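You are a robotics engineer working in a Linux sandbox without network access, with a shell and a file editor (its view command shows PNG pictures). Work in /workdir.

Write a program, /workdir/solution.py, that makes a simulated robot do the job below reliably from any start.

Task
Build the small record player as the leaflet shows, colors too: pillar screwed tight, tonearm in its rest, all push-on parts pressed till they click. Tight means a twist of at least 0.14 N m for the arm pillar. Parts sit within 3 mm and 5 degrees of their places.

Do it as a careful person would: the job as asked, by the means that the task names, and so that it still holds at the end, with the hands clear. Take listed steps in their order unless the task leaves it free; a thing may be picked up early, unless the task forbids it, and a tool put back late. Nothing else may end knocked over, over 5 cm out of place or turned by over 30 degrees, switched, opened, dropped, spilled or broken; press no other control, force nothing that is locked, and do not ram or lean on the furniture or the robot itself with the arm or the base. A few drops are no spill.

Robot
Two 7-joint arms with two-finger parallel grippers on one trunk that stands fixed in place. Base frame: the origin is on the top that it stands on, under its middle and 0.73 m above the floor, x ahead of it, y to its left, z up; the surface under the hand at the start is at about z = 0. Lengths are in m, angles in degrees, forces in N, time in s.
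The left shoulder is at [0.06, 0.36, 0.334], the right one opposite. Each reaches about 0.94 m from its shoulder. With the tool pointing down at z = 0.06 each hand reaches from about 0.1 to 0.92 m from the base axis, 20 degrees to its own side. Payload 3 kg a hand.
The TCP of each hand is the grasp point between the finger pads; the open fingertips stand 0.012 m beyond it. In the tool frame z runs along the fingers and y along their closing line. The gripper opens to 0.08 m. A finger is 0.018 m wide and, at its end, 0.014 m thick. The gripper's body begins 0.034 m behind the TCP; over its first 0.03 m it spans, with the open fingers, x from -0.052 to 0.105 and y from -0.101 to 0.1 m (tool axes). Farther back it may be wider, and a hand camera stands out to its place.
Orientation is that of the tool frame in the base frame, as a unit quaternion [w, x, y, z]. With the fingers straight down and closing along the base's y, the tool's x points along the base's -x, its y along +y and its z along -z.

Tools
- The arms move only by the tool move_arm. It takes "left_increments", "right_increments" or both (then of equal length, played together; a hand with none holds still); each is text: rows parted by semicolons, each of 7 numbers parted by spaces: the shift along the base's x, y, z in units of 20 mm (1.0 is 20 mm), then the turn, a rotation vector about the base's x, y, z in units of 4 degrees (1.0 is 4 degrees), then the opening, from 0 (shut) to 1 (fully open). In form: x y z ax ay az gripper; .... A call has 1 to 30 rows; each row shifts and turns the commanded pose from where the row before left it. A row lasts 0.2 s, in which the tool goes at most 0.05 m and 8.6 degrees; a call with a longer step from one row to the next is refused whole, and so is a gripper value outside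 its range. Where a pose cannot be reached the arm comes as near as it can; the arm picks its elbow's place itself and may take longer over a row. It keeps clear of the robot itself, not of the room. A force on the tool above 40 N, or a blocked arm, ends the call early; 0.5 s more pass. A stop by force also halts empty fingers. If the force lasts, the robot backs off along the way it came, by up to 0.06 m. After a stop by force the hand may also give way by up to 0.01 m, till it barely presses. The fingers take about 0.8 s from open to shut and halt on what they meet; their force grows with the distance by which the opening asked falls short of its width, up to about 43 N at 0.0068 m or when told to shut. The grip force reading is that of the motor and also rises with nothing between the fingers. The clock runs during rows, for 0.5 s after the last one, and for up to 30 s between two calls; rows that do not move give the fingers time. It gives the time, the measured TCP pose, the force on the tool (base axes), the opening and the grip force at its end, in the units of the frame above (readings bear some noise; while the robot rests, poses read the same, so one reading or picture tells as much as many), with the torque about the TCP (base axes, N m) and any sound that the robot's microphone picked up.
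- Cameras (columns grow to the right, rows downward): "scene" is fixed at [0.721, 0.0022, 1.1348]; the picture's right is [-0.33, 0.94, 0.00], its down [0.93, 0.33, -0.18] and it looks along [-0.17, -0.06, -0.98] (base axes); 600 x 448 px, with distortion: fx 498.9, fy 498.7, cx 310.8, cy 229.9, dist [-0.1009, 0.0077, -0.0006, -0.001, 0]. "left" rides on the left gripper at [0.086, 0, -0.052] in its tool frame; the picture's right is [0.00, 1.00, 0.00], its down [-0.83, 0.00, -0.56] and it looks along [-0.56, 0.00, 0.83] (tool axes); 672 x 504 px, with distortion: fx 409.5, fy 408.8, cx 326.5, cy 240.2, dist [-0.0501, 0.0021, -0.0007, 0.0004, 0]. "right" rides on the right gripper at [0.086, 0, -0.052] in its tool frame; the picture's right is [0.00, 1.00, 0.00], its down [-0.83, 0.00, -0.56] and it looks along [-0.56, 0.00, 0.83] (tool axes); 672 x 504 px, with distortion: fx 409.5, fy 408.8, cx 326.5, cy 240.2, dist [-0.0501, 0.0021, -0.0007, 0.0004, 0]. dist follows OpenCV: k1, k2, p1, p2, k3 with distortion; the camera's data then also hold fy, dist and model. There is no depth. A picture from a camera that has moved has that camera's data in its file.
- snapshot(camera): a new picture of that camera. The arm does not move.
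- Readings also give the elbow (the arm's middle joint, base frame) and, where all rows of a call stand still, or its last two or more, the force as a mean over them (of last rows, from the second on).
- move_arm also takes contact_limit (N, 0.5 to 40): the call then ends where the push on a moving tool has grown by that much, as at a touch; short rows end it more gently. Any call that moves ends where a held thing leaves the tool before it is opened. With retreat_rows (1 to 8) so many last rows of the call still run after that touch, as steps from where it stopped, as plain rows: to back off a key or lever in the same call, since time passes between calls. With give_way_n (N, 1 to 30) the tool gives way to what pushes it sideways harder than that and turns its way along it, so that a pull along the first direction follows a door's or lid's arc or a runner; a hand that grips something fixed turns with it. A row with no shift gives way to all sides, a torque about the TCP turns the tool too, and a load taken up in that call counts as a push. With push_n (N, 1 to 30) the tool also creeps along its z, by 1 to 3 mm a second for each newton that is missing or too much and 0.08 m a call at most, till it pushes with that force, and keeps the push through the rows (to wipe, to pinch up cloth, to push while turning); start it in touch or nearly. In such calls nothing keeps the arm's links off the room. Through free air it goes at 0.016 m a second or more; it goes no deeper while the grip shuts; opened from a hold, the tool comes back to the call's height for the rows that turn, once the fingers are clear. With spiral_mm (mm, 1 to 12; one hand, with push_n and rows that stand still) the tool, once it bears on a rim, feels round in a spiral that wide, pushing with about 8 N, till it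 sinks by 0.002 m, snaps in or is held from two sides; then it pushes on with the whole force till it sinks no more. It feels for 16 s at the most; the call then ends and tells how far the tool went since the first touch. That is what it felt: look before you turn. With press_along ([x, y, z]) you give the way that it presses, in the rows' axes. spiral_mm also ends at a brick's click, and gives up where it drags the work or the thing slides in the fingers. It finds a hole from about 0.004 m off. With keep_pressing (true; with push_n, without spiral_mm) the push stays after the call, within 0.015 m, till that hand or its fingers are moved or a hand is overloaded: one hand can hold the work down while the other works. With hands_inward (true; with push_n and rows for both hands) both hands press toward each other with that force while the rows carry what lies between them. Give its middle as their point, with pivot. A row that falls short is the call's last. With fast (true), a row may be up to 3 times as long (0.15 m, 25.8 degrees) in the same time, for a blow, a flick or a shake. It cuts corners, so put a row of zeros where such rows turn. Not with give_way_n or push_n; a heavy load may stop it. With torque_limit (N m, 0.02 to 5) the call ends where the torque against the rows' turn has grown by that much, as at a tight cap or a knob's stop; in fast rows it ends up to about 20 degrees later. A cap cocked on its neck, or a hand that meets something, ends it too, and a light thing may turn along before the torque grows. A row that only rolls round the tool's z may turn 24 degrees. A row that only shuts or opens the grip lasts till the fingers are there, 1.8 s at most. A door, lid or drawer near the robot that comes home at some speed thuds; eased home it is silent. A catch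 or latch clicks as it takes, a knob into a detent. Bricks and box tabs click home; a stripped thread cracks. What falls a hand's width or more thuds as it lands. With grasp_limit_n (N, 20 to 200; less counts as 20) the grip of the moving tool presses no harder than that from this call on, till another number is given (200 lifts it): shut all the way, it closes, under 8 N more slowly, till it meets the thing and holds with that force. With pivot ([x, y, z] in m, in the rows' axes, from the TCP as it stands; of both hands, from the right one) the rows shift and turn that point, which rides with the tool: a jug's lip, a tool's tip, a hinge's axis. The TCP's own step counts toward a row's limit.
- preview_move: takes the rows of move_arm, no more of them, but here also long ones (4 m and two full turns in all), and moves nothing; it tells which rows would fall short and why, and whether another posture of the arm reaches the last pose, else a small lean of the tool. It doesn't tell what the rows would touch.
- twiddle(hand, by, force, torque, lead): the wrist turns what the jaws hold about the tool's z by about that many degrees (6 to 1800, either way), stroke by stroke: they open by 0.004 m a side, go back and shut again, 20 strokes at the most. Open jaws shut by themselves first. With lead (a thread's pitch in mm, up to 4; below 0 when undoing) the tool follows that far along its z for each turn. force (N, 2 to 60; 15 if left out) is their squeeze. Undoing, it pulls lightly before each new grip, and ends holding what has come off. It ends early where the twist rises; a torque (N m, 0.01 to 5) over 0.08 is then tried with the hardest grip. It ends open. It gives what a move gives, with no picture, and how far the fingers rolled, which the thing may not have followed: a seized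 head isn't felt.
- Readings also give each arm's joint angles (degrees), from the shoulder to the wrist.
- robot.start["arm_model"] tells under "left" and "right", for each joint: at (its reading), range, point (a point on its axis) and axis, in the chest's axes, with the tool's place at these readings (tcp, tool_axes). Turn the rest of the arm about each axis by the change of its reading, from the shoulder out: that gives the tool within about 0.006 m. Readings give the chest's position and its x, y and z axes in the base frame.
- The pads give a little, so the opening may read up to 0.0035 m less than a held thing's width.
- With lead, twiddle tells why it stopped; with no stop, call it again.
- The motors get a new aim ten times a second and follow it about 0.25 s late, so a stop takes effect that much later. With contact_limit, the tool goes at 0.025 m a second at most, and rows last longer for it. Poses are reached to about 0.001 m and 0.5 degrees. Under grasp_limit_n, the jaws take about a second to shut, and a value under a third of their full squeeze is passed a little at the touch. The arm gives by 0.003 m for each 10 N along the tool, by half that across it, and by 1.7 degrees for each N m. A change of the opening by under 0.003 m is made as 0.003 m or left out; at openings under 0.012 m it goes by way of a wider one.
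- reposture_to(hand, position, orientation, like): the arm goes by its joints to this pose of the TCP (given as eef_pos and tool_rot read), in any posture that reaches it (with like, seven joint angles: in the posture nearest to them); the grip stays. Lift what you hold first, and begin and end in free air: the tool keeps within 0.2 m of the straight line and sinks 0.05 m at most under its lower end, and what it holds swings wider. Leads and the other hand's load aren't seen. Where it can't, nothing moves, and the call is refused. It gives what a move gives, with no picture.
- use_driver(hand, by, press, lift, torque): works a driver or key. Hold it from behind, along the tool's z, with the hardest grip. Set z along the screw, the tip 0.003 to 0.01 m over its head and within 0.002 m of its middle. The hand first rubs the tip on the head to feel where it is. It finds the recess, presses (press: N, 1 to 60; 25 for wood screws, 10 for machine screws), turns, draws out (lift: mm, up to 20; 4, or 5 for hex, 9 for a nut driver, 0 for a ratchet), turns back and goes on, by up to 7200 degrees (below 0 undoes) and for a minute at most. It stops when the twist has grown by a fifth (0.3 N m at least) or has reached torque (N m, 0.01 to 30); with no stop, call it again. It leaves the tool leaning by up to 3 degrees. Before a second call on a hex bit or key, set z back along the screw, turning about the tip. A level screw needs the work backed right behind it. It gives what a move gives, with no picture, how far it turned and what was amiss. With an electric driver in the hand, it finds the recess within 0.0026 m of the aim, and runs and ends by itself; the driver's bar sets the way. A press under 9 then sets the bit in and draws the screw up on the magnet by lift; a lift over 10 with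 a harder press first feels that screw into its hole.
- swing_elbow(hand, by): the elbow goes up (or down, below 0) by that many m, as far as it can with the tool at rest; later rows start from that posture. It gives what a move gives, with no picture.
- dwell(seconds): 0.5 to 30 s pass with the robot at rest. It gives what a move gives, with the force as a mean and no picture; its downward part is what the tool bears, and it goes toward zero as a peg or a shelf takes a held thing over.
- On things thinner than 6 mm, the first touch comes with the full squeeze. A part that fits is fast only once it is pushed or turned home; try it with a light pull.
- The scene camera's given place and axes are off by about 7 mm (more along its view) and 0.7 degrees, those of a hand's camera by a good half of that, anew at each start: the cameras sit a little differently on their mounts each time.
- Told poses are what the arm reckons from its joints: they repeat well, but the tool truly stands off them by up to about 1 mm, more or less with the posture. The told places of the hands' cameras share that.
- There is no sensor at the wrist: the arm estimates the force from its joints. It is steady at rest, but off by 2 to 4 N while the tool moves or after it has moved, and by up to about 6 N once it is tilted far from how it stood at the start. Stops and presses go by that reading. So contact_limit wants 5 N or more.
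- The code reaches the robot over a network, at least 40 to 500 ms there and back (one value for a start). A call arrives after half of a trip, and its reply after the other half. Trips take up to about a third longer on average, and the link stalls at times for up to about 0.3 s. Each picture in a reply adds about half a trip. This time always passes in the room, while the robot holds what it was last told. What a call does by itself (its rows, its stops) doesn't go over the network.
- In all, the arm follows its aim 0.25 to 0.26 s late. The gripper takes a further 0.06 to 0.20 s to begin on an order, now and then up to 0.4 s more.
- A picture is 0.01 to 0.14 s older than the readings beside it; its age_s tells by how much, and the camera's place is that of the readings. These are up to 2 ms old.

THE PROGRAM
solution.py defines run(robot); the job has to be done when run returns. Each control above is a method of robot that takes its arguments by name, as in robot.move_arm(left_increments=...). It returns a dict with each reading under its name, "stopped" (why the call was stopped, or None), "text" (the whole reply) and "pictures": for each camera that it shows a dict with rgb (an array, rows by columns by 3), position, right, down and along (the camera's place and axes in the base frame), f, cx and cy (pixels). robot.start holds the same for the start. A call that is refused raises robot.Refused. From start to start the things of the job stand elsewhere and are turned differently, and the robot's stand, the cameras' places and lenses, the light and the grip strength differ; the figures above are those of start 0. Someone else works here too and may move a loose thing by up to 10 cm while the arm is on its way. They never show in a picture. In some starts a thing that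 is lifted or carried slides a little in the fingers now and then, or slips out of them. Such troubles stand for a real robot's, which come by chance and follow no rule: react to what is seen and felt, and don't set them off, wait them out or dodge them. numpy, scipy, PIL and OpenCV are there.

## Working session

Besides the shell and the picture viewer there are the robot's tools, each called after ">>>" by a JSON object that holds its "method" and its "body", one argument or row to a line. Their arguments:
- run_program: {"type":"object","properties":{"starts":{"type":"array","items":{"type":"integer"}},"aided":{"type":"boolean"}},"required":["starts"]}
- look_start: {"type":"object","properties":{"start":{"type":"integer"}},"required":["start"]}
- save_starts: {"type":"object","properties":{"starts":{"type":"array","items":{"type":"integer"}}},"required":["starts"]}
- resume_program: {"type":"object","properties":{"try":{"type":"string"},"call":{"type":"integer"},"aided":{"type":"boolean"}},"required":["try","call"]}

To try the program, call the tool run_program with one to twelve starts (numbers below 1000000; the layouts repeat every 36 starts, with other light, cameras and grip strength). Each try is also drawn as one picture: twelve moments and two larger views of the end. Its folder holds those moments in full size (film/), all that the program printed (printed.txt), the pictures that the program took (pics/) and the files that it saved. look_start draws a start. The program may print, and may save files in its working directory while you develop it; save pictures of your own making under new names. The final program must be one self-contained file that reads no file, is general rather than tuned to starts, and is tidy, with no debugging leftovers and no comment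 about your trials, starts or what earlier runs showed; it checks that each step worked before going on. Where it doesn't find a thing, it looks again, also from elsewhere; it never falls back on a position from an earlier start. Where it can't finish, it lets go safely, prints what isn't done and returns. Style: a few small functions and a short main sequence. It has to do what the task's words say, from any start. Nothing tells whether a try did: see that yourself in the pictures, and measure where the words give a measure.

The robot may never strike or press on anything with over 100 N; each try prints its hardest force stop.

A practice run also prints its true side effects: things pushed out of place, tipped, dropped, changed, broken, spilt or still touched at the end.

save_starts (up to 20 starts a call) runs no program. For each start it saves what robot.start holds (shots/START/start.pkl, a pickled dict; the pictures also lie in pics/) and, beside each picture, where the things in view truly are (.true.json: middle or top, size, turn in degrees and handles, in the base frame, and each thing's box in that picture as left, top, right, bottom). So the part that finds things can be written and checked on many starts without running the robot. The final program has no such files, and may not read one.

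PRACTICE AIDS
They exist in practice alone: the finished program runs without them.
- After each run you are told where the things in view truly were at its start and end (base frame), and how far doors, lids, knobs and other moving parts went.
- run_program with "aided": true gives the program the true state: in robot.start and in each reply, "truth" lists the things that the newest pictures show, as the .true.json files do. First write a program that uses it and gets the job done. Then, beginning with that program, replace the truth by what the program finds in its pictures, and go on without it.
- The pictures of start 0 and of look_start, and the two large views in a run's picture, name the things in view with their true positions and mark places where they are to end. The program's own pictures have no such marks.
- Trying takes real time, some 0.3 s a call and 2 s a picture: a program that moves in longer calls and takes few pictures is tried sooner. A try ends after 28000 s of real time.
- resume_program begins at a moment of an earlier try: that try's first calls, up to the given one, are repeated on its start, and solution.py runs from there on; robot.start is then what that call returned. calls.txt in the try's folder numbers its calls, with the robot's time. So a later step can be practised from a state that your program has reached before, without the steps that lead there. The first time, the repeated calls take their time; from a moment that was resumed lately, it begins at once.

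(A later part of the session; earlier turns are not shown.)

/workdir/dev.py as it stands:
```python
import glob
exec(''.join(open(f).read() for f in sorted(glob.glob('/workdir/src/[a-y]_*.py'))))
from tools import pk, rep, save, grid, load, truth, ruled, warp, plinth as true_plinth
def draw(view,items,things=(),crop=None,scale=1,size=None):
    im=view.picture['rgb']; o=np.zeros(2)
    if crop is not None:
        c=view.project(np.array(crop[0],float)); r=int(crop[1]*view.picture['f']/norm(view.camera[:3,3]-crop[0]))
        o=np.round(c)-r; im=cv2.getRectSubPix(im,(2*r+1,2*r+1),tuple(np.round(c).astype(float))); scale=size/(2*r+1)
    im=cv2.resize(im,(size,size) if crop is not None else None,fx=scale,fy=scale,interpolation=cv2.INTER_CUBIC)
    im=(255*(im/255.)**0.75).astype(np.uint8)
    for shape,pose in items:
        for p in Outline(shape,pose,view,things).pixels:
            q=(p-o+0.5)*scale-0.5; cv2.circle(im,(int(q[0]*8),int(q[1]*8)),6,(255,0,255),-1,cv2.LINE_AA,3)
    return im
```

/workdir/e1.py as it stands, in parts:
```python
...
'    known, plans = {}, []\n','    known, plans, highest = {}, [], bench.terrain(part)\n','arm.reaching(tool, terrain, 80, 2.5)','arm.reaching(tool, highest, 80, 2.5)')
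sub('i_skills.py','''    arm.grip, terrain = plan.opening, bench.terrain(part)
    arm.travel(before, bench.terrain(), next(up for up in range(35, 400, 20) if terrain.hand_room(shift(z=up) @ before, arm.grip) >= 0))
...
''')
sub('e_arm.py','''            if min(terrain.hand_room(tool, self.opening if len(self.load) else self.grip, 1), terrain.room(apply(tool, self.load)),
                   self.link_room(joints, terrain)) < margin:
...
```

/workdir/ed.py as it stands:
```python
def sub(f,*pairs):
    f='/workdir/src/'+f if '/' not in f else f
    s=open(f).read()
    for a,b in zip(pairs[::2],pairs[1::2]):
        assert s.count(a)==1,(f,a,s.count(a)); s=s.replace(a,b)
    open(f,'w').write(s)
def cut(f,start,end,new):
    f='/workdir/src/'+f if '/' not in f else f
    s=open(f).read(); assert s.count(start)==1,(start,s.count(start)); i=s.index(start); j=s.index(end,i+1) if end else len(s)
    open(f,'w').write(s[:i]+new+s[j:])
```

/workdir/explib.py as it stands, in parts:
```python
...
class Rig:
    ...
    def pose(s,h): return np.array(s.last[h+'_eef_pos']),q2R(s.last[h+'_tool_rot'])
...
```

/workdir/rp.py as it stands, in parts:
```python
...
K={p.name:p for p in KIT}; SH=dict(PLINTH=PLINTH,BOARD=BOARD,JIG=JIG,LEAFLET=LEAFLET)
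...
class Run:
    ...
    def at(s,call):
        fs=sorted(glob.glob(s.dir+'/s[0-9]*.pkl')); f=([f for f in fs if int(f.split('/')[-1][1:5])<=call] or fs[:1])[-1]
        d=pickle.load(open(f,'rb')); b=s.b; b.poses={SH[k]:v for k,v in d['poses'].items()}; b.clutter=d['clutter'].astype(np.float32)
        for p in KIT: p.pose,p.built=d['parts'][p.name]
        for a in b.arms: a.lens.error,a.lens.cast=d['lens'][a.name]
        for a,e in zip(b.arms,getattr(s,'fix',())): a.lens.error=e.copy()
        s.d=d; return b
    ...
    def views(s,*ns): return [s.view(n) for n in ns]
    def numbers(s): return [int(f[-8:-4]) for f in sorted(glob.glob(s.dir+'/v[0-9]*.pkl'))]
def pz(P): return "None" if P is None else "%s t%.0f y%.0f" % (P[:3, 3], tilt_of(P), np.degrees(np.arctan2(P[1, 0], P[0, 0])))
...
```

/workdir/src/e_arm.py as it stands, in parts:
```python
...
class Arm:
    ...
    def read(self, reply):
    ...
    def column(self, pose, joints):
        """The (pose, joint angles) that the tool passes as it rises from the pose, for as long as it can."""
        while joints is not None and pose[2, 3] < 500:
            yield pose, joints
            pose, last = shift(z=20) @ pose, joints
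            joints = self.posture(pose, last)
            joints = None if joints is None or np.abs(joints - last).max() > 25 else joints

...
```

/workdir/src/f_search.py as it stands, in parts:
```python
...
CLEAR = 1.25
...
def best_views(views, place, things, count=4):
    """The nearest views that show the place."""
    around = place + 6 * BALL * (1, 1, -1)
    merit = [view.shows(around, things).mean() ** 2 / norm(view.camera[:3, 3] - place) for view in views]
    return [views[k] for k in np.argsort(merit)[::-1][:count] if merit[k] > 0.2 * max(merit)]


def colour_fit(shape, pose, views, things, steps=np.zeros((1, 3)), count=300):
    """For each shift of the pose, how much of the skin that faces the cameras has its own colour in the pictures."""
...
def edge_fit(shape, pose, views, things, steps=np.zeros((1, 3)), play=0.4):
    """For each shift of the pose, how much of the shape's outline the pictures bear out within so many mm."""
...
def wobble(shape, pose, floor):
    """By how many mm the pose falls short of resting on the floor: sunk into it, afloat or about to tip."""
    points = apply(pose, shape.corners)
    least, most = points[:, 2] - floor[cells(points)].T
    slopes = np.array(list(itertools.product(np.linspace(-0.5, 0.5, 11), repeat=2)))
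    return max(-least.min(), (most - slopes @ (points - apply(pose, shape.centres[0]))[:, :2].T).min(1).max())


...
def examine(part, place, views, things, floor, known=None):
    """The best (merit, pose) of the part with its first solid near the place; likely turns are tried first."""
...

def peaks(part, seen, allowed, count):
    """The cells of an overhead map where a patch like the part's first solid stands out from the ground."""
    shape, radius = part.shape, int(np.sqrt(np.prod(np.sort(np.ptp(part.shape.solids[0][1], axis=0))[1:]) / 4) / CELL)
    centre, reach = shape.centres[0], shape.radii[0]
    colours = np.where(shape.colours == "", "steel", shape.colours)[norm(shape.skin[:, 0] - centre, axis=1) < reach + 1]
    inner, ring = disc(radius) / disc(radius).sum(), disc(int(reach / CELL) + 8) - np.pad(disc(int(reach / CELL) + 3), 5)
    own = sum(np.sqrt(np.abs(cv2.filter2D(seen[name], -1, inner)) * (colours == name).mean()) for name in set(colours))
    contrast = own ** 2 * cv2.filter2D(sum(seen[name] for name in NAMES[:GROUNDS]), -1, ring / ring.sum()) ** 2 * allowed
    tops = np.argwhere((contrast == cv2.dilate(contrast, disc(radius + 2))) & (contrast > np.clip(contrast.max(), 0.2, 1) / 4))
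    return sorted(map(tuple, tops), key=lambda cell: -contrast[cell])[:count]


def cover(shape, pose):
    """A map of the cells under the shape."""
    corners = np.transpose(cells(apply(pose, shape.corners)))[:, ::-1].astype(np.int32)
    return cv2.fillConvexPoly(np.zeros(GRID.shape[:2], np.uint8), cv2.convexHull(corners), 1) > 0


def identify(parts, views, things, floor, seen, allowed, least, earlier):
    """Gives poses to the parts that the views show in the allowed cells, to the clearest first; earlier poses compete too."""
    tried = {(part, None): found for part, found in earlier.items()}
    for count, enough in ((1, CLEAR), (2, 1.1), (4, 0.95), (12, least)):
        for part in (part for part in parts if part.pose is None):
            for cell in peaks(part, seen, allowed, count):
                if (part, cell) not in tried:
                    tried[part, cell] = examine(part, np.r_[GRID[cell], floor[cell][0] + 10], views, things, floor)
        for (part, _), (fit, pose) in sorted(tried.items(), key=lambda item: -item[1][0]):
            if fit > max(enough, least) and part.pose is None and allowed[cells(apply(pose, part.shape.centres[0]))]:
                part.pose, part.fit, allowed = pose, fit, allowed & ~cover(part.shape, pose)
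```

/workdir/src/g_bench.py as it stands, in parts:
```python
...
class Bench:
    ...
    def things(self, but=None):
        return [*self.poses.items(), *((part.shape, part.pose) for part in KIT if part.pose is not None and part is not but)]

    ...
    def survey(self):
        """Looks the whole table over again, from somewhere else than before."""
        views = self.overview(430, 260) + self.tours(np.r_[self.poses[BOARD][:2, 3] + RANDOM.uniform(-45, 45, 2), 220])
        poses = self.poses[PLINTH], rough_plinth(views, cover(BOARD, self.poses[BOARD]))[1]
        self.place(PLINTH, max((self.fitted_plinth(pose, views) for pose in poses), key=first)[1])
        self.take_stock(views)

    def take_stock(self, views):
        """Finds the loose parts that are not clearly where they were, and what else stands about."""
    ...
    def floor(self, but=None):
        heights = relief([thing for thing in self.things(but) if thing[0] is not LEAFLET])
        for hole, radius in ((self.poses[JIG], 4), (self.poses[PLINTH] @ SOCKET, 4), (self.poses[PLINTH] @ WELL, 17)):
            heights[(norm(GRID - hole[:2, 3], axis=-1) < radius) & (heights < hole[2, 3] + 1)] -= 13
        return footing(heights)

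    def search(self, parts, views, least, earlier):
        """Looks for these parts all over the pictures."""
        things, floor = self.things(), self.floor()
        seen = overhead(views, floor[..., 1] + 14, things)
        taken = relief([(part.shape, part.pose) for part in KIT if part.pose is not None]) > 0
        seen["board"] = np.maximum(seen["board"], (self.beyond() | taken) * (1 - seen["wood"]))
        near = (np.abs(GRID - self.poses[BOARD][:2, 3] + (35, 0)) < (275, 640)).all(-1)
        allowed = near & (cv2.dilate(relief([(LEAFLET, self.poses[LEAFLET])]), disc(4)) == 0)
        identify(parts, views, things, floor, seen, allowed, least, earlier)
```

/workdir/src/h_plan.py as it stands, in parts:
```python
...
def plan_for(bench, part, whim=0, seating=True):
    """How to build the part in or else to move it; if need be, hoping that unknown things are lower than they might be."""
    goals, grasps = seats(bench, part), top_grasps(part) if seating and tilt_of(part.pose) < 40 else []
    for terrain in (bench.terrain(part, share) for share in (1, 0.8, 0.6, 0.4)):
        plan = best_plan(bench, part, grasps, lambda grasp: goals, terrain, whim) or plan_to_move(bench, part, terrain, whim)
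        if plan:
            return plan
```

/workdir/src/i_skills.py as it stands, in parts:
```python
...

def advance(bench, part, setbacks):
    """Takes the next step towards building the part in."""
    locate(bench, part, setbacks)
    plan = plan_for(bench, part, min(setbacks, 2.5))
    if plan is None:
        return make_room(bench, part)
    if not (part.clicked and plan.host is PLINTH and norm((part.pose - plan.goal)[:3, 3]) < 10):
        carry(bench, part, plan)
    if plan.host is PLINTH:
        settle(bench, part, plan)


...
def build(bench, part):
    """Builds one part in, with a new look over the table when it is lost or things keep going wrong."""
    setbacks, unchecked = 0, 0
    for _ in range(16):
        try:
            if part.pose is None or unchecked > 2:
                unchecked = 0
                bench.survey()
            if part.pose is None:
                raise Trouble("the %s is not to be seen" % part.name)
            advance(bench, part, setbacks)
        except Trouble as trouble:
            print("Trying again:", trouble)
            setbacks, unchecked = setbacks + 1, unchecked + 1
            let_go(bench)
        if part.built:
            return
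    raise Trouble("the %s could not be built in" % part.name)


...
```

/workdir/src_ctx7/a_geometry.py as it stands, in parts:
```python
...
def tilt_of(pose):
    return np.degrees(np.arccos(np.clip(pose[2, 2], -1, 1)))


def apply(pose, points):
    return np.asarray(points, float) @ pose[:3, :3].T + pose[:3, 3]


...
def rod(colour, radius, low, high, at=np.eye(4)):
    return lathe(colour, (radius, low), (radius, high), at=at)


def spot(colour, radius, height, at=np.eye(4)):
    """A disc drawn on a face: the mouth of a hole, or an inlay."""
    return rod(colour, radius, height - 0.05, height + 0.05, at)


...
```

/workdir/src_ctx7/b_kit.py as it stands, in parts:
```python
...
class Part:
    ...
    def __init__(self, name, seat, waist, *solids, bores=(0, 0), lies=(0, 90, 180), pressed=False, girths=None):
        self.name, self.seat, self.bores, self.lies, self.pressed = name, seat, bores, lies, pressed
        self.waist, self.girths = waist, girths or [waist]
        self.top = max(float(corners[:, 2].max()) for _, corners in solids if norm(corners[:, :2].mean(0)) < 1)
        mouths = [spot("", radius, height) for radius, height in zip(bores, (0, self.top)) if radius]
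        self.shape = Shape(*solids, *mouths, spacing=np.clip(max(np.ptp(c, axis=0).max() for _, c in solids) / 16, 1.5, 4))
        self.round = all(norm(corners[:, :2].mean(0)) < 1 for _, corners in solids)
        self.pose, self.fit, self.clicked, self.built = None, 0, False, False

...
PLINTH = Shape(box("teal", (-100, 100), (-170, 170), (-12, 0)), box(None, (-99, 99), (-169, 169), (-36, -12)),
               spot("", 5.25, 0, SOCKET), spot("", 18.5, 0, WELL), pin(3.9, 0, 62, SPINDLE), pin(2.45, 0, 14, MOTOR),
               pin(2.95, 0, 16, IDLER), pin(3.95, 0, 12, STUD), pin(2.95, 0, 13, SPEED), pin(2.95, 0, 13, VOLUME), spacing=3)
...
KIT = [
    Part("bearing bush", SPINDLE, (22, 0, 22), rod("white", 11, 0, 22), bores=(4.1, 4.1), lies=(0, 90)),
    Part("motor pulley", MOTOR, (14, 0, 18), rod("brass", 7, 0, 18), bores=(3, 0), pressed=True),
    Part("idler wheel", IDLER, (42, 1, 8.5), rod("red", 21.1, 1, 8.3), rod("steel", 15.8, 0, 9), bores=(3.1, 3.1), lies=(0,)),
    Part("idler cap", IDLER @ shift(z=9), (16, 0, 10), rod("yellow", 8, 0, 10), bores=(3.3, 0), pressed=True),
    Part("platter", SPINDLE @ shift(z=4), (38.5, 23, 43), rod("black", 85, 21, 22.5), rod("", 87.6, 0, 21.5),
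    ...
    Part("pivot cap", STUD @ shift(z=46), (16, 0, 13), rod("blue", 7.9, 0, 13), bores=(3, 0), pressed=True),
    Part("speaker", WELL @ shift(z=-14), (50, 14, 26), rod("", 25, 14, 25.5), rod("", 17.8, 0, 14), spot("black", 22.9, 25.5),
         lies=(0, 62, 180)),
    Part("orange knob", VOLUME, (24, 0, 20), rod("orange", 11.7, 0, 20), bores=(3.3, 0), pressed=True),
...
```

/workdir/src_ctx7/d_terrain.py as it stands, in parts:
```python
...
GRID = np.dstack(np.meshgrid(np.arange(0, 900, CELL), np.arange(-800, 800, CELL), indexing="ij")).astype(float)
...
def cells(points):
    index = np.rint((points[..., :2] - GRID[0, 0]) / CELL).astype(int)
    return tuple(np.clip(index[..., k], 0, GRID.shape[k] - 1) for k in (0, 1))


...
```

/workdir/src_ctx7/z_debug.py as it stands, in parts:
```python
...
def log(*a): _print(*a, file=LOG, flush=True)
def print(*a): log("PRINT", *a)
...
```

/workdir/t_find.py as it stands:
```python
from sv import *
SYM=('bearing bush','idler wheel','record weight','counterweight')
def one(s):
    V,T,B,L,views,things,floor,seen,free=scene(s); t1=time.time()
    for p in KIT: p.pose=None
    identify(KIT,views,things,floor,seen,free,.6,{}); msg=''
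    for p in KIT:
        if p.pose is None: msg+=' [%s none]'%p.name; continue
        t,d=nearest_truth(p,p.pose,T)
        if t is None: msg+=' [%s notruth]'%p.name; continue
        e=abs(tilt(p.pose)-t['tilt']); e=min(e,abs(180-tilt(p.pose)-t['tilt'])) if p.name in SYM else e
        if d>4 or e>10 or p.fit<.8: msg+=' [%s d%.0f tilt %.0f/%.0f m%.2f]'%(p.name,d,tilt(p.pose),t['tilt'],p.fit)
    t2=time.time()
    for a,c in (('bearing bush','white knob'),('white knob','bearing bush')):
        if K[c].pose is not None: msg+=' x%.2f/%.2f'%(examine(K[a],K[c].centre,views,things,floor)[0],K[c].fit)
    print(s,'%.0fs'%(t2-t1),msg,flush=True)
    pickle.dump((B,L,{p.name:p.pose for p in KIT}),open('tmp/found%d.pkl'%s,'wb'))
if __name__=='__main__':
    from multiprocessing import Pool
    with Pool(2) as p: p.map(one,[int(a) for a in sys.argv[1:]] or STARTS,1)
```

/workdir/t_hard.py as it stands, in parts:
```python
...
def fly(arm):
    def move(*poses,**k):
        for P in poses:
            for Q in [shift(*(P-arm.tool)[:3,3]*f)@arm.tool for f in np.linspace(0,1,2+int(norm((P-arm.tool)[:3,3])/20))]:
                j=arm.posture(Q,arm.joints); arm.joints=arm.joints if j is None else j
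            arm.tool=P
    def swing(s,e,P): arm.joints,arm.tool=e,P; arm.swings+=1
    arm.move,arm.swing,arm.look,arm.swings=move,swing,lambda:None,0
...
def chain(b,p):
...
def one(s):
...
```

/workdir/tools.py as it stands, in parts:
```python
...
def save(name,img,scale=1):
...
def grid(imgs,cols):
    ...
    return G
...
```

View /workdir/tmp/a.png

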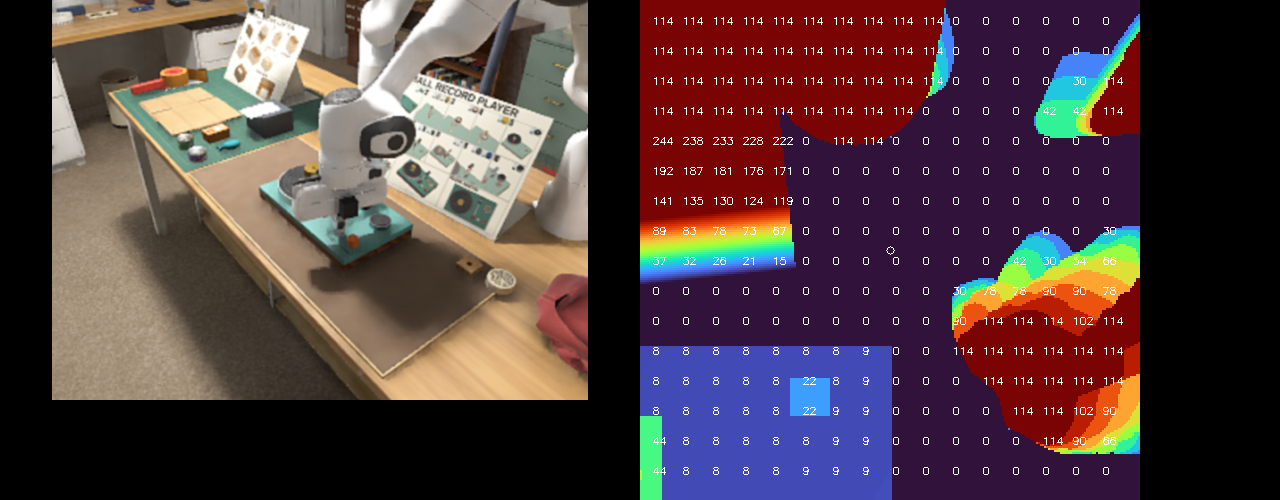

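```bash
cd /workdir && cp -r src src_ctx8 && cat t_hard.py t_moved.py | head -120; cat ed.py; grep -c . t_plan.py t_find.py; grep -h -c POSTURE runs/018*/log.txt; grep -h leant runs/01[3-8]*/log.txt | cut -c1-200
```

```text
"""plan + travel feasibility for parts placed near clutter"""
from t_plan import *
class Fake:
    pass
def fly(arm):
    def move(*poses,**k):
        for P in poses:
            for Q in [shift(*(P-arm.tool)[:3,3]*f)@arm.tool for f in np.linspace(0,1,2+int(norm((P-arm.tool)[:3,3])/20))]:
                j=arm.posture(Q,arm.joints); arm.joints=arm.joints if j is None else j
            arm.tool=P
    def swing(s,e,P): arm.joints,arm.tool=e,P; arm.swings+=1
    arm.move,arm.swing,arm.look,arm.swings=move,swing,lambda:None,0
def attempt(b,p,whim=0):
    for a in b.arms: a.load=np.zeros((0,3))
    look_around(b,p,b.arms[int(p.centre[1]<0)])
    plan=plan_for(b,p,whim)
    if plan is None: return None,'NONE'
    arm,tool=b.use(plan.arm),p.pose@plan.grasp.tool; before=tool@shift(z=-min(20,60*abs(tool[2,1]))); arm.grip=arm.opening=plan.opening
    share=next((s for s in (1,.8,.6,.4) if b.terrain(p,s).hand_room(tool,plan.grasp.width+7)>=0),0)
    tag='%s%s%s'%('=' if plan.host is PLINTH else '|' if plan.goal[2,2]>.9 else '_','' if plan.grasp.worth>0 else ' w%.0f'%plan.grasp.worth,'' if share==1 else ' s%.1f'%share)
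    try:
        arm.travel(before,b.terrain(),35); arm.move(tool); held=inv(plan.grasp.tool); P=p.pose; p.pose=None; arm.load=apply(held,p.shape.corners); arm.opening=plan.grasp.width
        try: hover(b,arm,plan.goal@inv(held))
        finally: p.pose=P
        arm.move(plan.goal@inv(held)); arm.move(shift(z=35)@arm.tool); arm.load=np.zeros((0,3))
    except Trouble as t: return None,tag+' NOWAY'
    return plan,tag
def chain(b,p):
    tags=[]
    for k in range(5):
        try: plan,tag=attempt(b,p)
        except Trouble: plan,tag=None,'NOLOOK'
        tags.append(tag)
        if plan is None or plan.host is PLINTH: break
        p.pose=plan.goal
    return tags
def one(s):
    rng=np.random.default_rng(s+int(os.environ.get('SEED',0))); b=bench_of(s); msg=''; n=0; T0=time.time()
    for a in b.arms: fly(a)
    for p in KIT:
        if p.pose is None: continue
        if 'SEED' in os.environ:
            H=np.maximum(relief(b.things(p)),cv2.erode(b.clutter,disc(3))); P0=p.pose
            for _ in range(300):
                a=rng.uniform(0,6.28); r=rng.uniform(40,100); P=shift(r*np.cos(a),r*np.sin(a))@P0
                under=H[cv2.dilate(cover(p.shape,P).astype(np.uint8),disc(2))>0]; near=b.clutter[cv2.dilate(cover(p.shape,P).astype(np.uint8),disc(20))>0]
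                if np.ptp(under)<1 and under.max()<12 and near.max()>40 and P[0,3]<b.poses[BOARD][0,3]+190: p.pose=shift(z=under.max()-apply(P,p.shape.corners)[:,2].min())@P; break
            else: p.built=True; p.pose=b.poses[PLINTH]@p.seat; continue
        rel=inv(b.poses[PLINTH])@p.pose; P0=p.pose; tags=chain(b,p); n+=1
        if any(len(t)>1 for t in tags) or len(tags)>3: msg+=' [%s t%.0f %d,%d: %s]'%(p.name.split()[-1],tilt_of(rel),rel[0,3],rel[1,3],','.join(tags))
        if 'NO' in tags[-1]: pickle.dump((s,p.name,P0),open('tmp/none_%d_%s.pkl'%(s,p.name.split()[-1]),'wb'))
        p.built=True; p.pose=b.poses[PLINTH]@p.seat
    print(s,n,'%.0fs'%(time.time()-T0),msg,flush=True)
if __name__=='__main__':
    from multiprocessing import Pool
    with Pool(2) as p: p.map(one,[int(a) for a in sys.argv[1:]] or STARTS,1)
from t_plan import *
def one(s):
    rng=np.random.default_rng(s+int(os.environ.get('SEED',0))); b=bench_of(s); msg=''; n=0; T0=time.time()
    for p in KIT:
        if p.pose is None: continue
        H=np.maximum(relief(b.things(p)),cv2.erode(b.clutter,disc(3))); P0=p.pose
        for k in range(3 if p.name in('tonearm','arm rest','arm pillar','platter','motor pulley') else 1):
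            for _ in range(200):
                a=rng.uniform(0,6.28); r=rng.uniform(40,100); P=shift(r*np.cos(a),r*np.sin(a))@P0
                under=H[cv2.dilate(cover(p.shape,P).astype(np.uint8),disc(2))>0]; near=H[cv2.dilate(cover(p.shape,P).astype(np.uint8),disc(12))>0]
                if np.ptp(under)<1 and under.max()<12 and near.max()>under.max()+12 and P[0,3]<b.poses[BOARD][0,3]+190: break
            else: continue
            p.pose=shift(z=under.max()-apply(P,p.shape.corners)[:,2].min())@P; n+=1
            plan=plan_for(b,p)
            if plan is None:
                rel=inv(b.poses[PLINTH])@p.pose
                msg+=' [%s t%.0f at %d,%d axis %d]'%(p.name,tilt_of(p.pose),rel[0,3],rel[1,3],np.degrees(np.arctan2(*rel[1::-1,2 if 45<tilt_of(rel)<135 else 0])))
                pickle.dump((s,p.name,p.pose),open('tmp/none_%d_%s_%d.pkl'%(s,p.name.split()[-1],k),'wb'))
        p.built=True; p.pose=b.poses[PLINTH]@p.seat
    print(s,n,'%.0fs'%(time.time()-T0),msg,flush=True)
if __name__=='__main__':
    from multiprocessing import Pool
    with Pool(2) as p: p.map(one,[int(a) for a in sys.argv[1:]] or STARTS,1)
def sub(f,*pairs):
    f='/workdir/src/'+f if '/' not in f else f
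    s=open(f).read()
    for a,b in zip(pairs[::2],pairs[1::2]):
        assert s.count(a)==1,(f,a,s.count(a)); s=s.replace(a,b)
    open(f,'w').write(s)
def cut(f,start,end,new):
    f='/workdir/src/'+f if '/' not in f else f
    s=open(f).read(); assert s.count(start)==1,(start,s.count(start)); i=s.index(start); j=s.index(end,i+1) if end else len(s)
    open(f,'w').write(s[:i]+new+s[j:])
t_plan.py:29
t_find.py:20
0
1
0
0
0
1
0
0
0
0
   #415 r move {'contact_limit': 9} p[360.  407.2  24.5] w34.9 F[-0.4  1.   0.7] Tz-0.24 the right forearm leant on something, up to 6 N
   #442 r move {'contact_limit': 9} p[360.7 403.9  24.9] w25.2 F[-0.6  1.1  0.3] Tz-0.19 the right forearm leant on something, up to 6 N
   #716 l move  p[383.  395.7  61.5] w73.1 F[-0.4  0.2  0.8] Tz-0.05 the left upper arm leant on something, up to 8 N
   #721 l move  p[382.6 395.6 447.6] w56.9 F[-0.7 -0.9  1.4] Tz-0.23 the left upper arm leant on something, up to 5 N
```

```bash
cd /workdir && export OMP_NUM_THREADS=1 OPENBLAS_NUM_THREADS=1; cat t_plan.py; cat > t_q3.py <<'E'
import t_hard
from t_hard import *
REC=[]
_fly=t_hard.fly
def fly2(arm):
    _fly(arm); m,s=arm.move,arm.swing
    def move(*a,**k): m(*a,**k); REC.append(('m',arm.side,*arm.joints,*arm.tool[:3,3],*arm.chain(arm.joints)[2][3]))
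    def swing(a,b,P): s(a,b,P); REC.append(('s',arm.side,*arm.joints,*arm.tool[:3,3],*arm.chain(arm.joints)[2][3]))
    arm.move,arm.swing=move,swing
t_hard.fly=fly2
for s in [int(a) for a in sys.argv[1:]]: one(s)
A=np.array([r[1:] for r in REC],float); pickle.dump(A,open('tmp/q3.pkl','wb'))
print(len(A),np.percentile(np.abs(A[:,3]),[50,90,99,99.9,100]))
print(A[np.argsort(-np.abs(A[:,3]))[:12]].round())
E
time python t_q3.py 36 38 41 44 47 50 53 56 59 62 65 68 71
```

```text
from sv import *
class Rob: pass
def bench_of(s):
    r=Rob(); r.start=load(s%36); b=Bench(r)
    V,T,B,L,views,things,floor,seen,free=scene(s); _,_,P=pickle.load(open('tmp/found%d.pkl'%s,'rb'))
    b.poses=dict(things)
    for p in KIT: p.pose,p.built=P[p.name],False
    f='tmp/clut%d.pkl'%s
    if not os.path.exists(f): pickle.dump(cv2.dilate(clutter_heights(views,(cv2.dilate(relief(b.things()),disc(3))==0)&~b.beyond(),things),disc(4)),open(f,'wb'))
    b.clutter=pickle.load(open(f,'rb')); return b
def one(s):
    b=bench_of(s); msg=''; T0=time.time()
    for p in KIT:
        if p.pose is None: msg+=' [%s unseen]'%p.name; continue
        steps=[]; t0=time.time(); tl=tilt(p.pose)
        for k in range(5):
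            plan=plan_for(b,p)
            if plan is None: steps.append('NONE'); break
            ter=b.terrain(p); a,e=p.pose@plan.grasp.tool,plan.goal@plan.grasp.tool
            steps.append('%s%s%d>%d r%d,%d w%.0f'%(plan.arm.name[0],'=' if plan.host is PLINTH else '|' if plan.goal[2,2]>.9 else '_' if plan.goal[2,2]>-.9 else 'v',180-tilt(a),180-tilt(e),ter.hand_room(a,plan.grasp.width+7),ter.hand_room(e,plan.grasp.width+7),plan.grasp.worth))
            if plan.host is PLINTH: break
            p.pose=plan.goal
        if len(steps)>1 or 'NONE' in steps or ' r0' in steps[0] or VERB: msg+=' [%s %d: %s]'%(p.name.split()[-1],tl,' '.join(steps if VERB or ' r0' in steps[-1] or steps[-1][1]!='=' else steps[:-1]))
        p.built=True; p.pose=b.poses[PLINTH]@p.seat
    print(s,'%.0fs'%(time.time()-T0),msg,flush=True)
VERB=len(sys.argv)==2
if __name__=='__main__':
    from multiprocessing import Pool
    with Pool(2) as p: p.map(one,[int(a) for a in sys.argv[1:]] or STARTS,1)
36 15 33s  [rest t90 -2,429: _ w-1,|,=]
38 15 38s  [rest t90 -73,315: _ w-1,|,=]
41 15 34s  [rest t90 -169,409: _ w-4,|,=]
44 15 39s  [pulley t90 207,-238: _ w-4,|,=] [rest t90 -147,358: _ w-1,|,=]
47 15 31s 
50 15 37s  [rest t90 -103,273: _ w-7,|,=] [speaker t0 -164,375: = w-3]
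53 15 31s 
56 15 25s 
59 15 30s 
62 15 37s  [pulley t90 134,-434: _ w-2 s0.8,|,=]
65 15 36s 
68 15 30s  [rest t87 -103,442: | s0.6,=]
71 15 40s 
4404 [  0.73   1.5   10.43  67.99 139.16]
[[   1.  102.   78. -139.  137.   38.   99.   21.  382.  391.  467.   53.   59.  462.]
 [   1.  101.   81. -137.  140.   41.   99.   19.  382.  391.  447.   58.   52.  445.]
 [   1.   75.   50. -104.  136.   29.   98.  -29.  369.  488.  267.  198.  160.  553.]
 [   1.   57.   28.  -72.  135.   13.   86.   46.  375.  461.  171.  217.  260.  603.]
 [   1.   48.   22.  -69.  134.   19.   97.  -80.  354.  444.  189.  216.  303.  615.]
 [   1.   90.   37.  -66.  162.   81.   22.   20.  382.  391.   62.  134.  143.  567.]
 [   1.   88.   50.  -60.  158.   96.   30.   12.  382.  391.   27.  139.   94.  506.]
 [   1.   59.   -2.  -27.  163.   -2.   19. -143.  367.  165.  108.  125.  325.  652.]
 [   1.   54.   -9.  -26.  166.  -10.   22. -110.  358.  185.  126.  104.  360.  658.]
 [   1.   59.    3.  -25.  162.    5.   15. -148.  367.  165.   88.  138.  299.  645.]
 [   1.  -30.   29.   23.  118.  -19.   36. -191.  645.  428.  103.  266.  441.  574.]
 [   1.   61.   10.  -23.  161.   21.   11. -159.  367.  165.   63.  151.  264.  633.]]
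real	7m40.640s
user	7m39.231s
sys	0m0.793s
```

```bash
cd /workdir && export OMP_NUM_THREADS=1 OPENBLAS_NUM_THREADS=1; python - <<'E'
from ed import *
sub('e_arm.py','''as it rises from the pose, for as long as it can."""
        while joints is not None and pose[2, 3] < 500:
''','''as it rises from the pose, for as long as the elbow can stay up."""
        twist = 0 if joints is None else max(35, abs(joints[2]) + 10)
        while joints is not None and pose[2, 3] < 500 and abs(joints[2]) < twist:
''')
sub('b_kit.py','''rod("", 17.8, 0, 14), spot("black", 22.9, 25.5),
         lies=(0, 62, 180)),''','''rod("", 17.8, 0, 14), spot("black", 22.9, 25.5),
         spot("steel", 17.7, 0), lies=(0, 62, 180)),''')
E
cat > t1.py <<'E'
from rp import *
r=Run('018_start219'); p=K['speaker']
for n0,n in ((603,645),(662,703),(755,795),(850,891),(990,1031),(1095,1135)):
    b=r.at(n); P0=p.pose; p.pose=None
    V=r.views(*[k for k in r.numbers() if n0<k<=n][-18:])
    t=[t for t in V[-1].truth if t['name']=='speaker unit']; c=np.array(t[0]['centre'])*1000 if t else c
    th=b.things(); fl=b.floor()
    f,P=examine(p,c,V,th,fl); g,Q=examine(p,apply(P0,p.shape.centres[0]),V,th,fl)
    b.search([p],V,0.6,{}); print(n,'true %.2f'%f,pz(P),'false %.2f'%g,pz(Q),'search %.2f'%p.fit,pz(p.pose),flush=True); del V
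E
python t1.py
```

```text
645 true 1.07 [443.97 334.52  35.03] t180 y177 false 0.93 [ 411.67 -446.61   14.87] t62 y-83 search 1.07 [443.97 334.48  35.02] t180 y-176
703 true 1.05 [443.99 334.75  35.27] t180 y-180 false 0.91 [561.32 -67.33  87.51] t62 y3 search 1.05 [444.78 334.95  35.78] t180 y-179
795 true 1.13 [444.08 334.69  35.78] t180 y-180 false 0.83 [ 414.41 -447.2    14.97] t62 y-93 search 1.13 [444.09 334.62  35.75] t180 y179
891 true 1.08 [444.12 334.47  35.15] t180 y-179 false 0.84 [528.8  -98.9   87.84] t62 y-63 search 1.08 [444.14 334.43  35.21] t180 y-177
1031 true 1.12 [443.95 334.48  35.23] t180 y-178 false 1.03 [ 381.12 -447.91   15.23] t62 y-93 search 1.12 [443.93 334.42  35.2 ] t180 y-177
1135 true 1.09 [444.14 334.57  35.5 ] t180 y-179 false 0.96 [ 395.98 -447.67   14.6 ] t62 y-96 search 1.09 [444.14 334.58  35.46] t180 y-180
```

```bash
cd /workdir && export OMP_NUM_THREADS=1 OPENBLAS_NUM_THREADS=1; rm -f tmp/*.png; grep -H -A2 "==== speaker" runs/01[3-8]*/log.txt | grep locate | grep -v " t0 y" | cut -c1-150; cat > t1.py <<'E'
from rp import *
import re
p=K['speaker']; ims=[]
r=Run('018_start219'); 
for n0,n in ((662,703),(990,1031)):
    b=r.at(n); P0=p.pose; p.pose=None
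    V=r.views(*[k for k in r.numbers() if n0<k<=n][-18:]); th=b.things(); fl=b.floor(); c=apply(P0,p.shape.centres[0])
    g,Q=examine(p,c,V,th,fl); B=best_views(V,c,th); print(g,edge_fit(p.shape,Q,B,th),colour_fit(p.shape,Q,B,th),wobble(p.shape,Q,fl))
    ims+=[draw(v,[(p.shape,Q)],th,crop=(c,60),size=330) for v in B[:2]]
b=r.at(594); ims+=[draw(v,[],crop=(p.centre,45),size=330) for v in r.views(587,589,591,593)]
for f in glob.glob('runs/01[3-8]*/log.txt'):
    m=re.search(r'==== speaker.*\ntour (\[.*\]).*\nlocate fit .* t6\d y',open(f).read())
    if m:
        r=Run(f.split('/')[1]); ns=eval(m[1]); b=r.at(ns[-1]+1); print(f,pz(p.pose)); ims+=[draw(v,[],crop=(p.centre,45),size=330) for v in r.views(*ns)]; break
save('a.png',grid(ims,4))
E
python t1.py
```

```text
runs/015_start108/log.txt-locate fit 1.41 [416.6 349.6   8.2] t33 y91 TRUE d[-0.6  0.4  1.1] t33 y-29.0 (1s)
runs/015_start110/log.txt-locate fit 0.95 [386.  408.8  14.7] t62 y94 TRUE d[-1.1 -0.1  0.3] t62 y22.0 (3s)
runs/015_start121/log.txt-locate fit 1.42 [649.9 412.8   4.8] t18 y88 TRUE d[ 0.1 -0.7  1.1] t18 y61.0 (1s)
runs/016_start147/log.txt-locate fit 1.42 [503.5 408.6   5.3] t21 y89 TRUE d[-0.5 -0.2  0.8] t21 y173.0 (1s)
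runs/016_start149/log.txt-locate fit 1.33 [669.4 307.1  14.8] t62 y85 TRUE d[-0.4  0.7  0.2] t62 y-168.0 (1s)
runs/016_start150/log.txt-locate fit 1.46 [575.  456.1   6.2] t23 y90 TRUE d[ 0.  -0.1  1.1] t23 y15.0 (0s)
runs/016_start160/log.txt-locate fit 1.46 [506.9 303.7   7.1] t25 y92 TRUE d[-0.9 -0.2  0.4] t26 y165.0 (1s)
runs/017_start201/log.txt-locate fit 1.47 [405.7 454.2   6.6] t26 y88 TRUE d[ 0.3 -0.7  1. ] t26 y-148.0 (1s)
runs/017_start205/log.txt-locate fit 1.40 [555.6 406.3   5.8] t23 y85 TRUE d[-0.6 -0.3  0.5] t23 y105.0 (1s)
runs/017_start207/log.txt-locate fit 1.37 [748.2 458.1   5.5] t21 y42 TRUE d[-0.2  0.4  0.6] t21 y32.0 (1s)
runs/018_start211/log.txt-locate fit 1.43 [557.9 253.8   6.8] t25 y85 TRUE d[ 1.1 -0.2  0.7] t25 y-111.0 (1s)
runs/018_start219/log.txt-locate fit 1.25 [501.6 408.6   4.1] t19 y48 TRUE d[0.6 0.3 1.8] t21 y173.0 (1s)
runs/018_start229/log.txt-locate fit 1.46 [650.  412.8   4.7] t18 y49 TRUE d[ 0.  -0.7  1.1] t18 y61.0 (1s)
0.9080819009970239 [0.33] [0.93] 0.1285963046037466
1.0260756582235406 [0.41] [0.99] 0.4161291807570233
runs/016_start156/log.txt [532.92 -49.89  86.57] t62 y43
```

View /workdir/tmp/a.png

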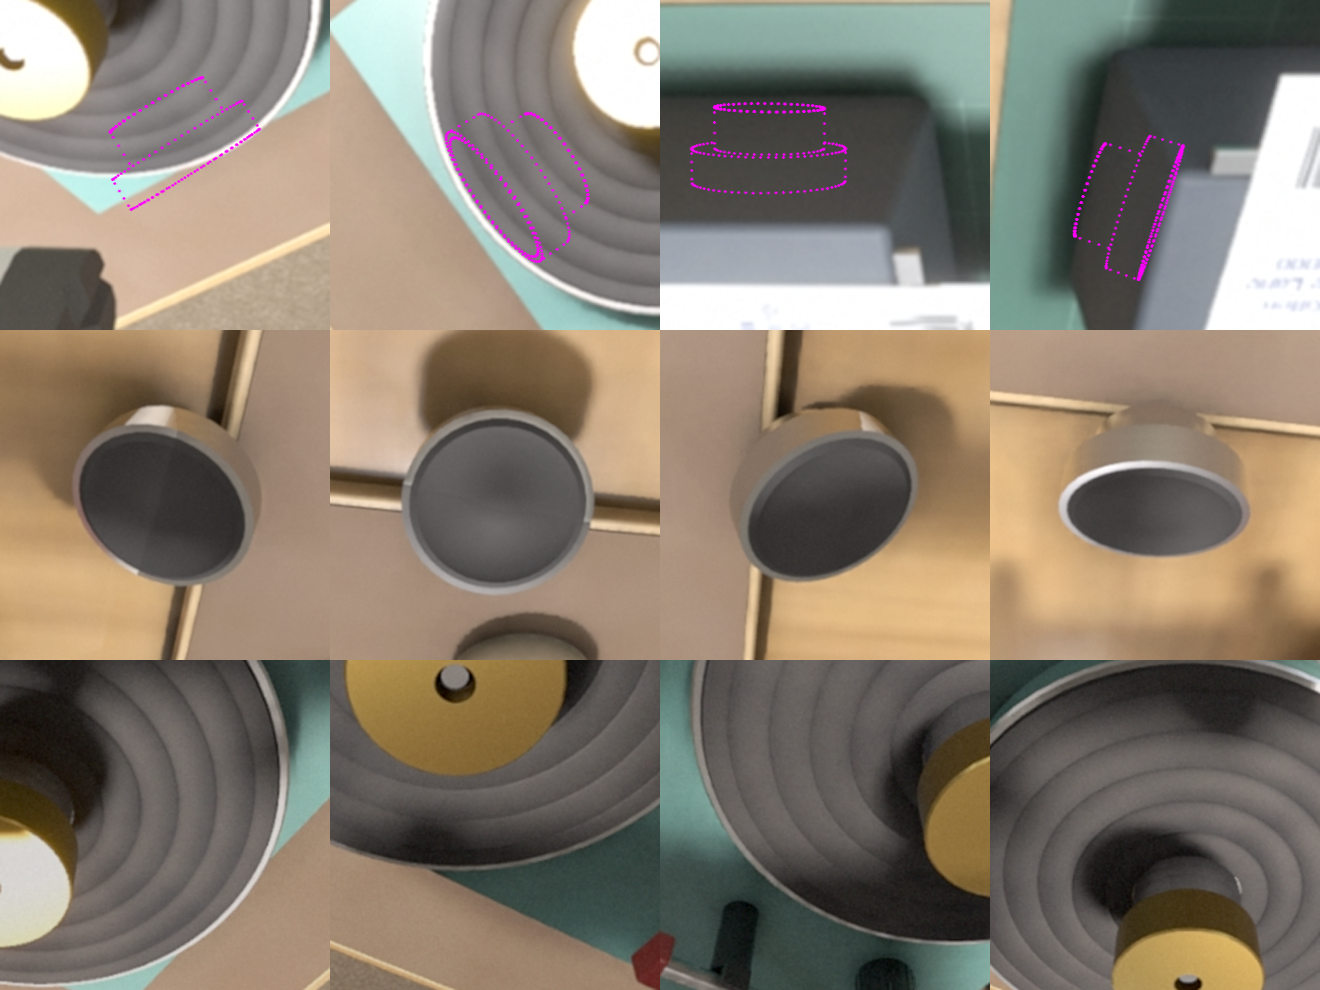

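```bash
cd /workdir && export OMP_NUM_THREADS=1 OPENBLAS_NUM_THREADS=1; python - <<'E'
from ed import *
sub('b_kit.py','self.pose, self.fit, self.clicked, self.built = None, 0, False, False','self.pose, self.fit, self.clicked, self.built, self.sought = None, 0, False, False, []')
cut('f_search.py','def identify(',None,'''def identify(parts, views, things, floor, seen, likely, least, earlier):
    """Gives poses to the parts that the views show, to the clearest first; earlier poses compete too.

    A find counts less in unlikely cells, and where the part has been sought in vain."""
    def trust(part, fit, pose):
        centre = apply(pose, part.shape.centres[0])
        return fit * likely[cells(centre)] * 0.8 ** sum(norm(place - centre) < 60 for place in part.sought)

    tried = {(part, None): found for part, found in earlier.items()}
    for count, enough in ((1, CLEAR), (2, 1.1), (4, 0.95), (12, 0)):
        for part in (part for part in parts if part.pose is None):
            for cell in peaks(part, seen, likely, count):
                if (part, cell) not in tried:
                    tried[part, cell] = examine(part, np.r_[GRID[cell], floor[cell][0] + 10], views, things, floor)
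        finds = [(part, fit, pose) for (part, _), (fit, pose) in tried.items() if fit > least]
        for part, fit, pose in sorted(finds, key=lambda find: -trust(*find)):
            if part.pose is None and trust(part, fit, pose) > enough:
                part.pose, part.fit, likely = pose, fit, likely * ~cover(part.shape, pose)
''')
sub('f_search.py','def peaks(part, seen, allowed, count):','def peaks(part, seen, likely, count):','** 2 * allowed','** 2 * likely')
sub('g_bench.py','identify(parts, views, things, floor, seen, allowed, least, earlier)','identify(parts, views, things, floor, seen, allowed * (1 - 0.25 * taken), least, earlier)')
sub('i_skills.py','''    setbacks, unchecked = 0, 0
    for _ in range(16):
        try:
            if part.pose is None or unchecked > 2:
                unchecked = 0
                bench.survey()
''','''    setbacks, unchecked, places = 0, 0, []
    for _ in range(20):
        try:
            if part.pose is None or unchecked > 2:
                unchecked, part.sought, places = 0, part.sought + places[-1:], []
                bench.survey()
''','''            advance(bench, part, setbacks)
''','''            places.append(part.centre)
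            advance(bench, part, setbacks)
''')
E
cat t_find.py; cat sv.py | head -50
```

```text
from sv import *
SYM=('bearing bush','idler wheel','record weight','counterweight')
def one(s):
    V,T,B,L,views,things,floor,seen,free=scene(s); t1=time.time()
    for p in KIT: p.pose=None
    identify(KIT,views,things,floor,seen,free,.6,{}); msg=''
    for p in KIT:
        if p.pose is None: msg+=' [%s none]'%p.name; continue
        t,d=nearest_truth(p,p.pose,T)
        if t is None: msg+=' [%s notruth]'%p.name; continue
        e=abs(tilt(p.pose)-t['tilt']); e=min(e,abs(180-tilt(p.pose)-t['tilt'])) if p.name in SYM else e
        if d>4 or e>10 or p.fit<.8: msg+=' [%s d%.0f tilt %.0f/%.0f m%.2f]'%(p.name,d,tilt(p.pose),t['tilt'],p.fit)
    t2=time.time()
    for a,c in (('bearing bush','white knob'),('white knob','bearing bush')):
        if K[c].pose is not None: msg+=' x%.2f/%.2f'%(examine(K[a],K[c].centre,views,things,floor)[0],K[c].fit)
    print(s,'%.0fs'%(t2-t1),msg,flush=True)
    pickle.dump((B,L,{p.name:p.pose for p in KIT}),open('tmp/found%d.pkl'%s,'wb'))
if __name__=='__main__':
    from multiprocessing import Pool
    with Pool(2) as p: p.map(one,[int(a) for a in sys.argv[1:]] or STARTS,1)
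from dev import *
import pickle,glob,time,sys
from tools import scatter
np.set_printoptions(suppress=True,precision=2,linewidth=190)
STARTS=[s for s in range(36,72) if s!=67]
def survey(s):
    lens={'left':Lens(),'right':Lens()}; V={}; T={}
    for f in sorted(glob.glob('/workdir/runs/01[012]_start%d/*.pkl'%s)):
        p=pickle.load(open(f,'rb')); V[f.split('/')[-1][:-4]]=View(p,lens[p['hand']],p['opening'])
        for t in p['truth']: T[(t['name'],tuple(t['centre']))]=t
    return V,list(T.values()),lens
def calibrated(s):
    V,T,lens=survey(s); B,e=pickle.load(open('/workdir/tmp/cal%d.pkl'%s,'rb'))
    for k in lens: lens[k].error=e[k]
    return V,T,lens,B
def rl(v,T,axes,a,b,s,step=5):
    c=v.camera; p=dict(v.picture,position=c[:3,3]/1000,right=c[:3,0],down=c[:3,1],along=c[:3,2])
    im=ruled(p,T[:3,3]/1000,T[:3,axes[0]],T[:3,axes[1]],a,b,s,step)
    return (255*(im/255.)**0.7).astype(np.uint8)
K={p.name:p for p in KIT}
def balance(V,lens,B):
    pts=apply(B,BOARD.skin[(BOARD.colours=='board')&(BOARD.skin[:,1,2]>.9),0])
    for l in lens.values():
        t=np.vstack([v.tones_at(pts[v.shows(pts,[(PLINTH,B)])]) for v in V.values() if v.lens is l])
        l.cast=np.r_[np.median(t[:,:2],0)-(.16,-.18),np.percentile(t[:,2],70)]
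ALIAS={'platter':'player platter','tonearm':'kit tonearm','speaker':'speaker unit','grille':'speaker grille','orange knob':'ribbed knob','white knob':'ribbed knob'}
def nearest_truth(part,pose,T):
    c=apply(pose,part.shape.middle); L=[t for t in T if t['name']==ALIAS.get(part.name,part.name)]
    if not L: return None,99
    t=min(L,key=lambda t:norm(np.array(t['centre'])*1000-c)); return t,norm(np.array(t['centre'])*1000-c)
def tilt(P): return np.degrees(np.arccos(np.clip(P[2,2],-1,1)))
import os
def scene(s):
    V,T,lens,B=calibrated(s); balance(V,lens,B); views=list(V.values())
    m=overhead([V['o_left'],V['o_right']],0); _,L=rectangle(m['white'],((-40,-210),(0,210)),((-40,-240),(25,240)),range(-24,25,2))
    J=(JIG,B@shift(-119,320,-22)); things=[(PLINTH,B),(LEAFLET,L),(BOARD,B),J]; floor=footing(relief([(BOARD,B),(PLINTH,B),J]))
    f='/workdir/tmp/seen%d.pkl'%s
    if not os.path.exists(f): pickle.dump({k:v.astype(np.float16) for k,v in overhead(views,floor[...,1]+14,things).items()},open(f,'wb'))
    free=(cv2.dilate(relief([(LEAFLET,L)]),disc(4))==0)&(abs(GRID-B[:2,3]+(35,0))<(275,620)).all(-1)
    seen={k:v.astype(np.float32) for k,v in pickle.load(open(f,'rb')).items()}
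    seen['board']=np.maximum(seen['board'],(GRID[...,0]>B[0,3]+203)*(1-seen['wood']))
    return V,T,B,L,views,things,floor,seen,free
```

```bash
cd /workdir && export OMP_NUM_THREADS=1 OPENBLAS_NUM_THREADS=1; cat > t1.py <<'E'
from rp import *
r=Run('018_start219'); p=K['speaker']
b=r.at(645); p.pose=None
V=r.views(*[k for k in r.numbers() if 603<k<=645][-18:]); b.take_stock(V); print(p.fit,pz(p.pose))
import t_hard
from t_hard import fly,chain
for a in b.arms: fly(a)
print(t_hard.chain.__globals__['KIT'] is KIT)
P0=p.pose
for k in range(5):
    plan=plan_for(b,p)
    if plan is None: print('NONE'); break
    a,e=p.pose@plan.grasp.tool,plan.goal@plan.grasp.tool
    print(plan.arm.name,plan.host is PLINTH,'lean %.0f>%.0f'%(180-tilt_of(a),180-tilt_of(e)),plan.grasp.worth,plan.grasp.width,plan.grasp.tool[:3,3],pz(plan.goal))
    if plan.host is PLINTH: break
    p.pose=plan.goal
E
python t1.py; (python t_find.py > tmp/find.txt 2>&1 &)
```

```text
1.0716566137894212 [443.97 334.48  35.02] t180 y-176
True
left False lean 0>0 4.442105263157894 50 [-1.96  0.41 10.84] [446.39 249.62  35.12] t180 y-120
left False lean 6>6 4.608606248342801 50 [ 3.19 -1.84 10.86] [496.39 249.57  35.1 ] t180 y-120
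left False lean 6>6 4.608606248342801 50 [ 3.19 -1.84 10.86] [446.39 249.62  35.12] t180 y-120
left False lean 6>6 4.608606248342801 50 [ 3.19 -1.84 10.86] [496.39 249.57  35.1 ] t180 y-120
left False lean 6>6 4.608606248342801 50 [ 3.19 -1.84 10.86] [446.39 249.62  35.12] t180 y-120
```

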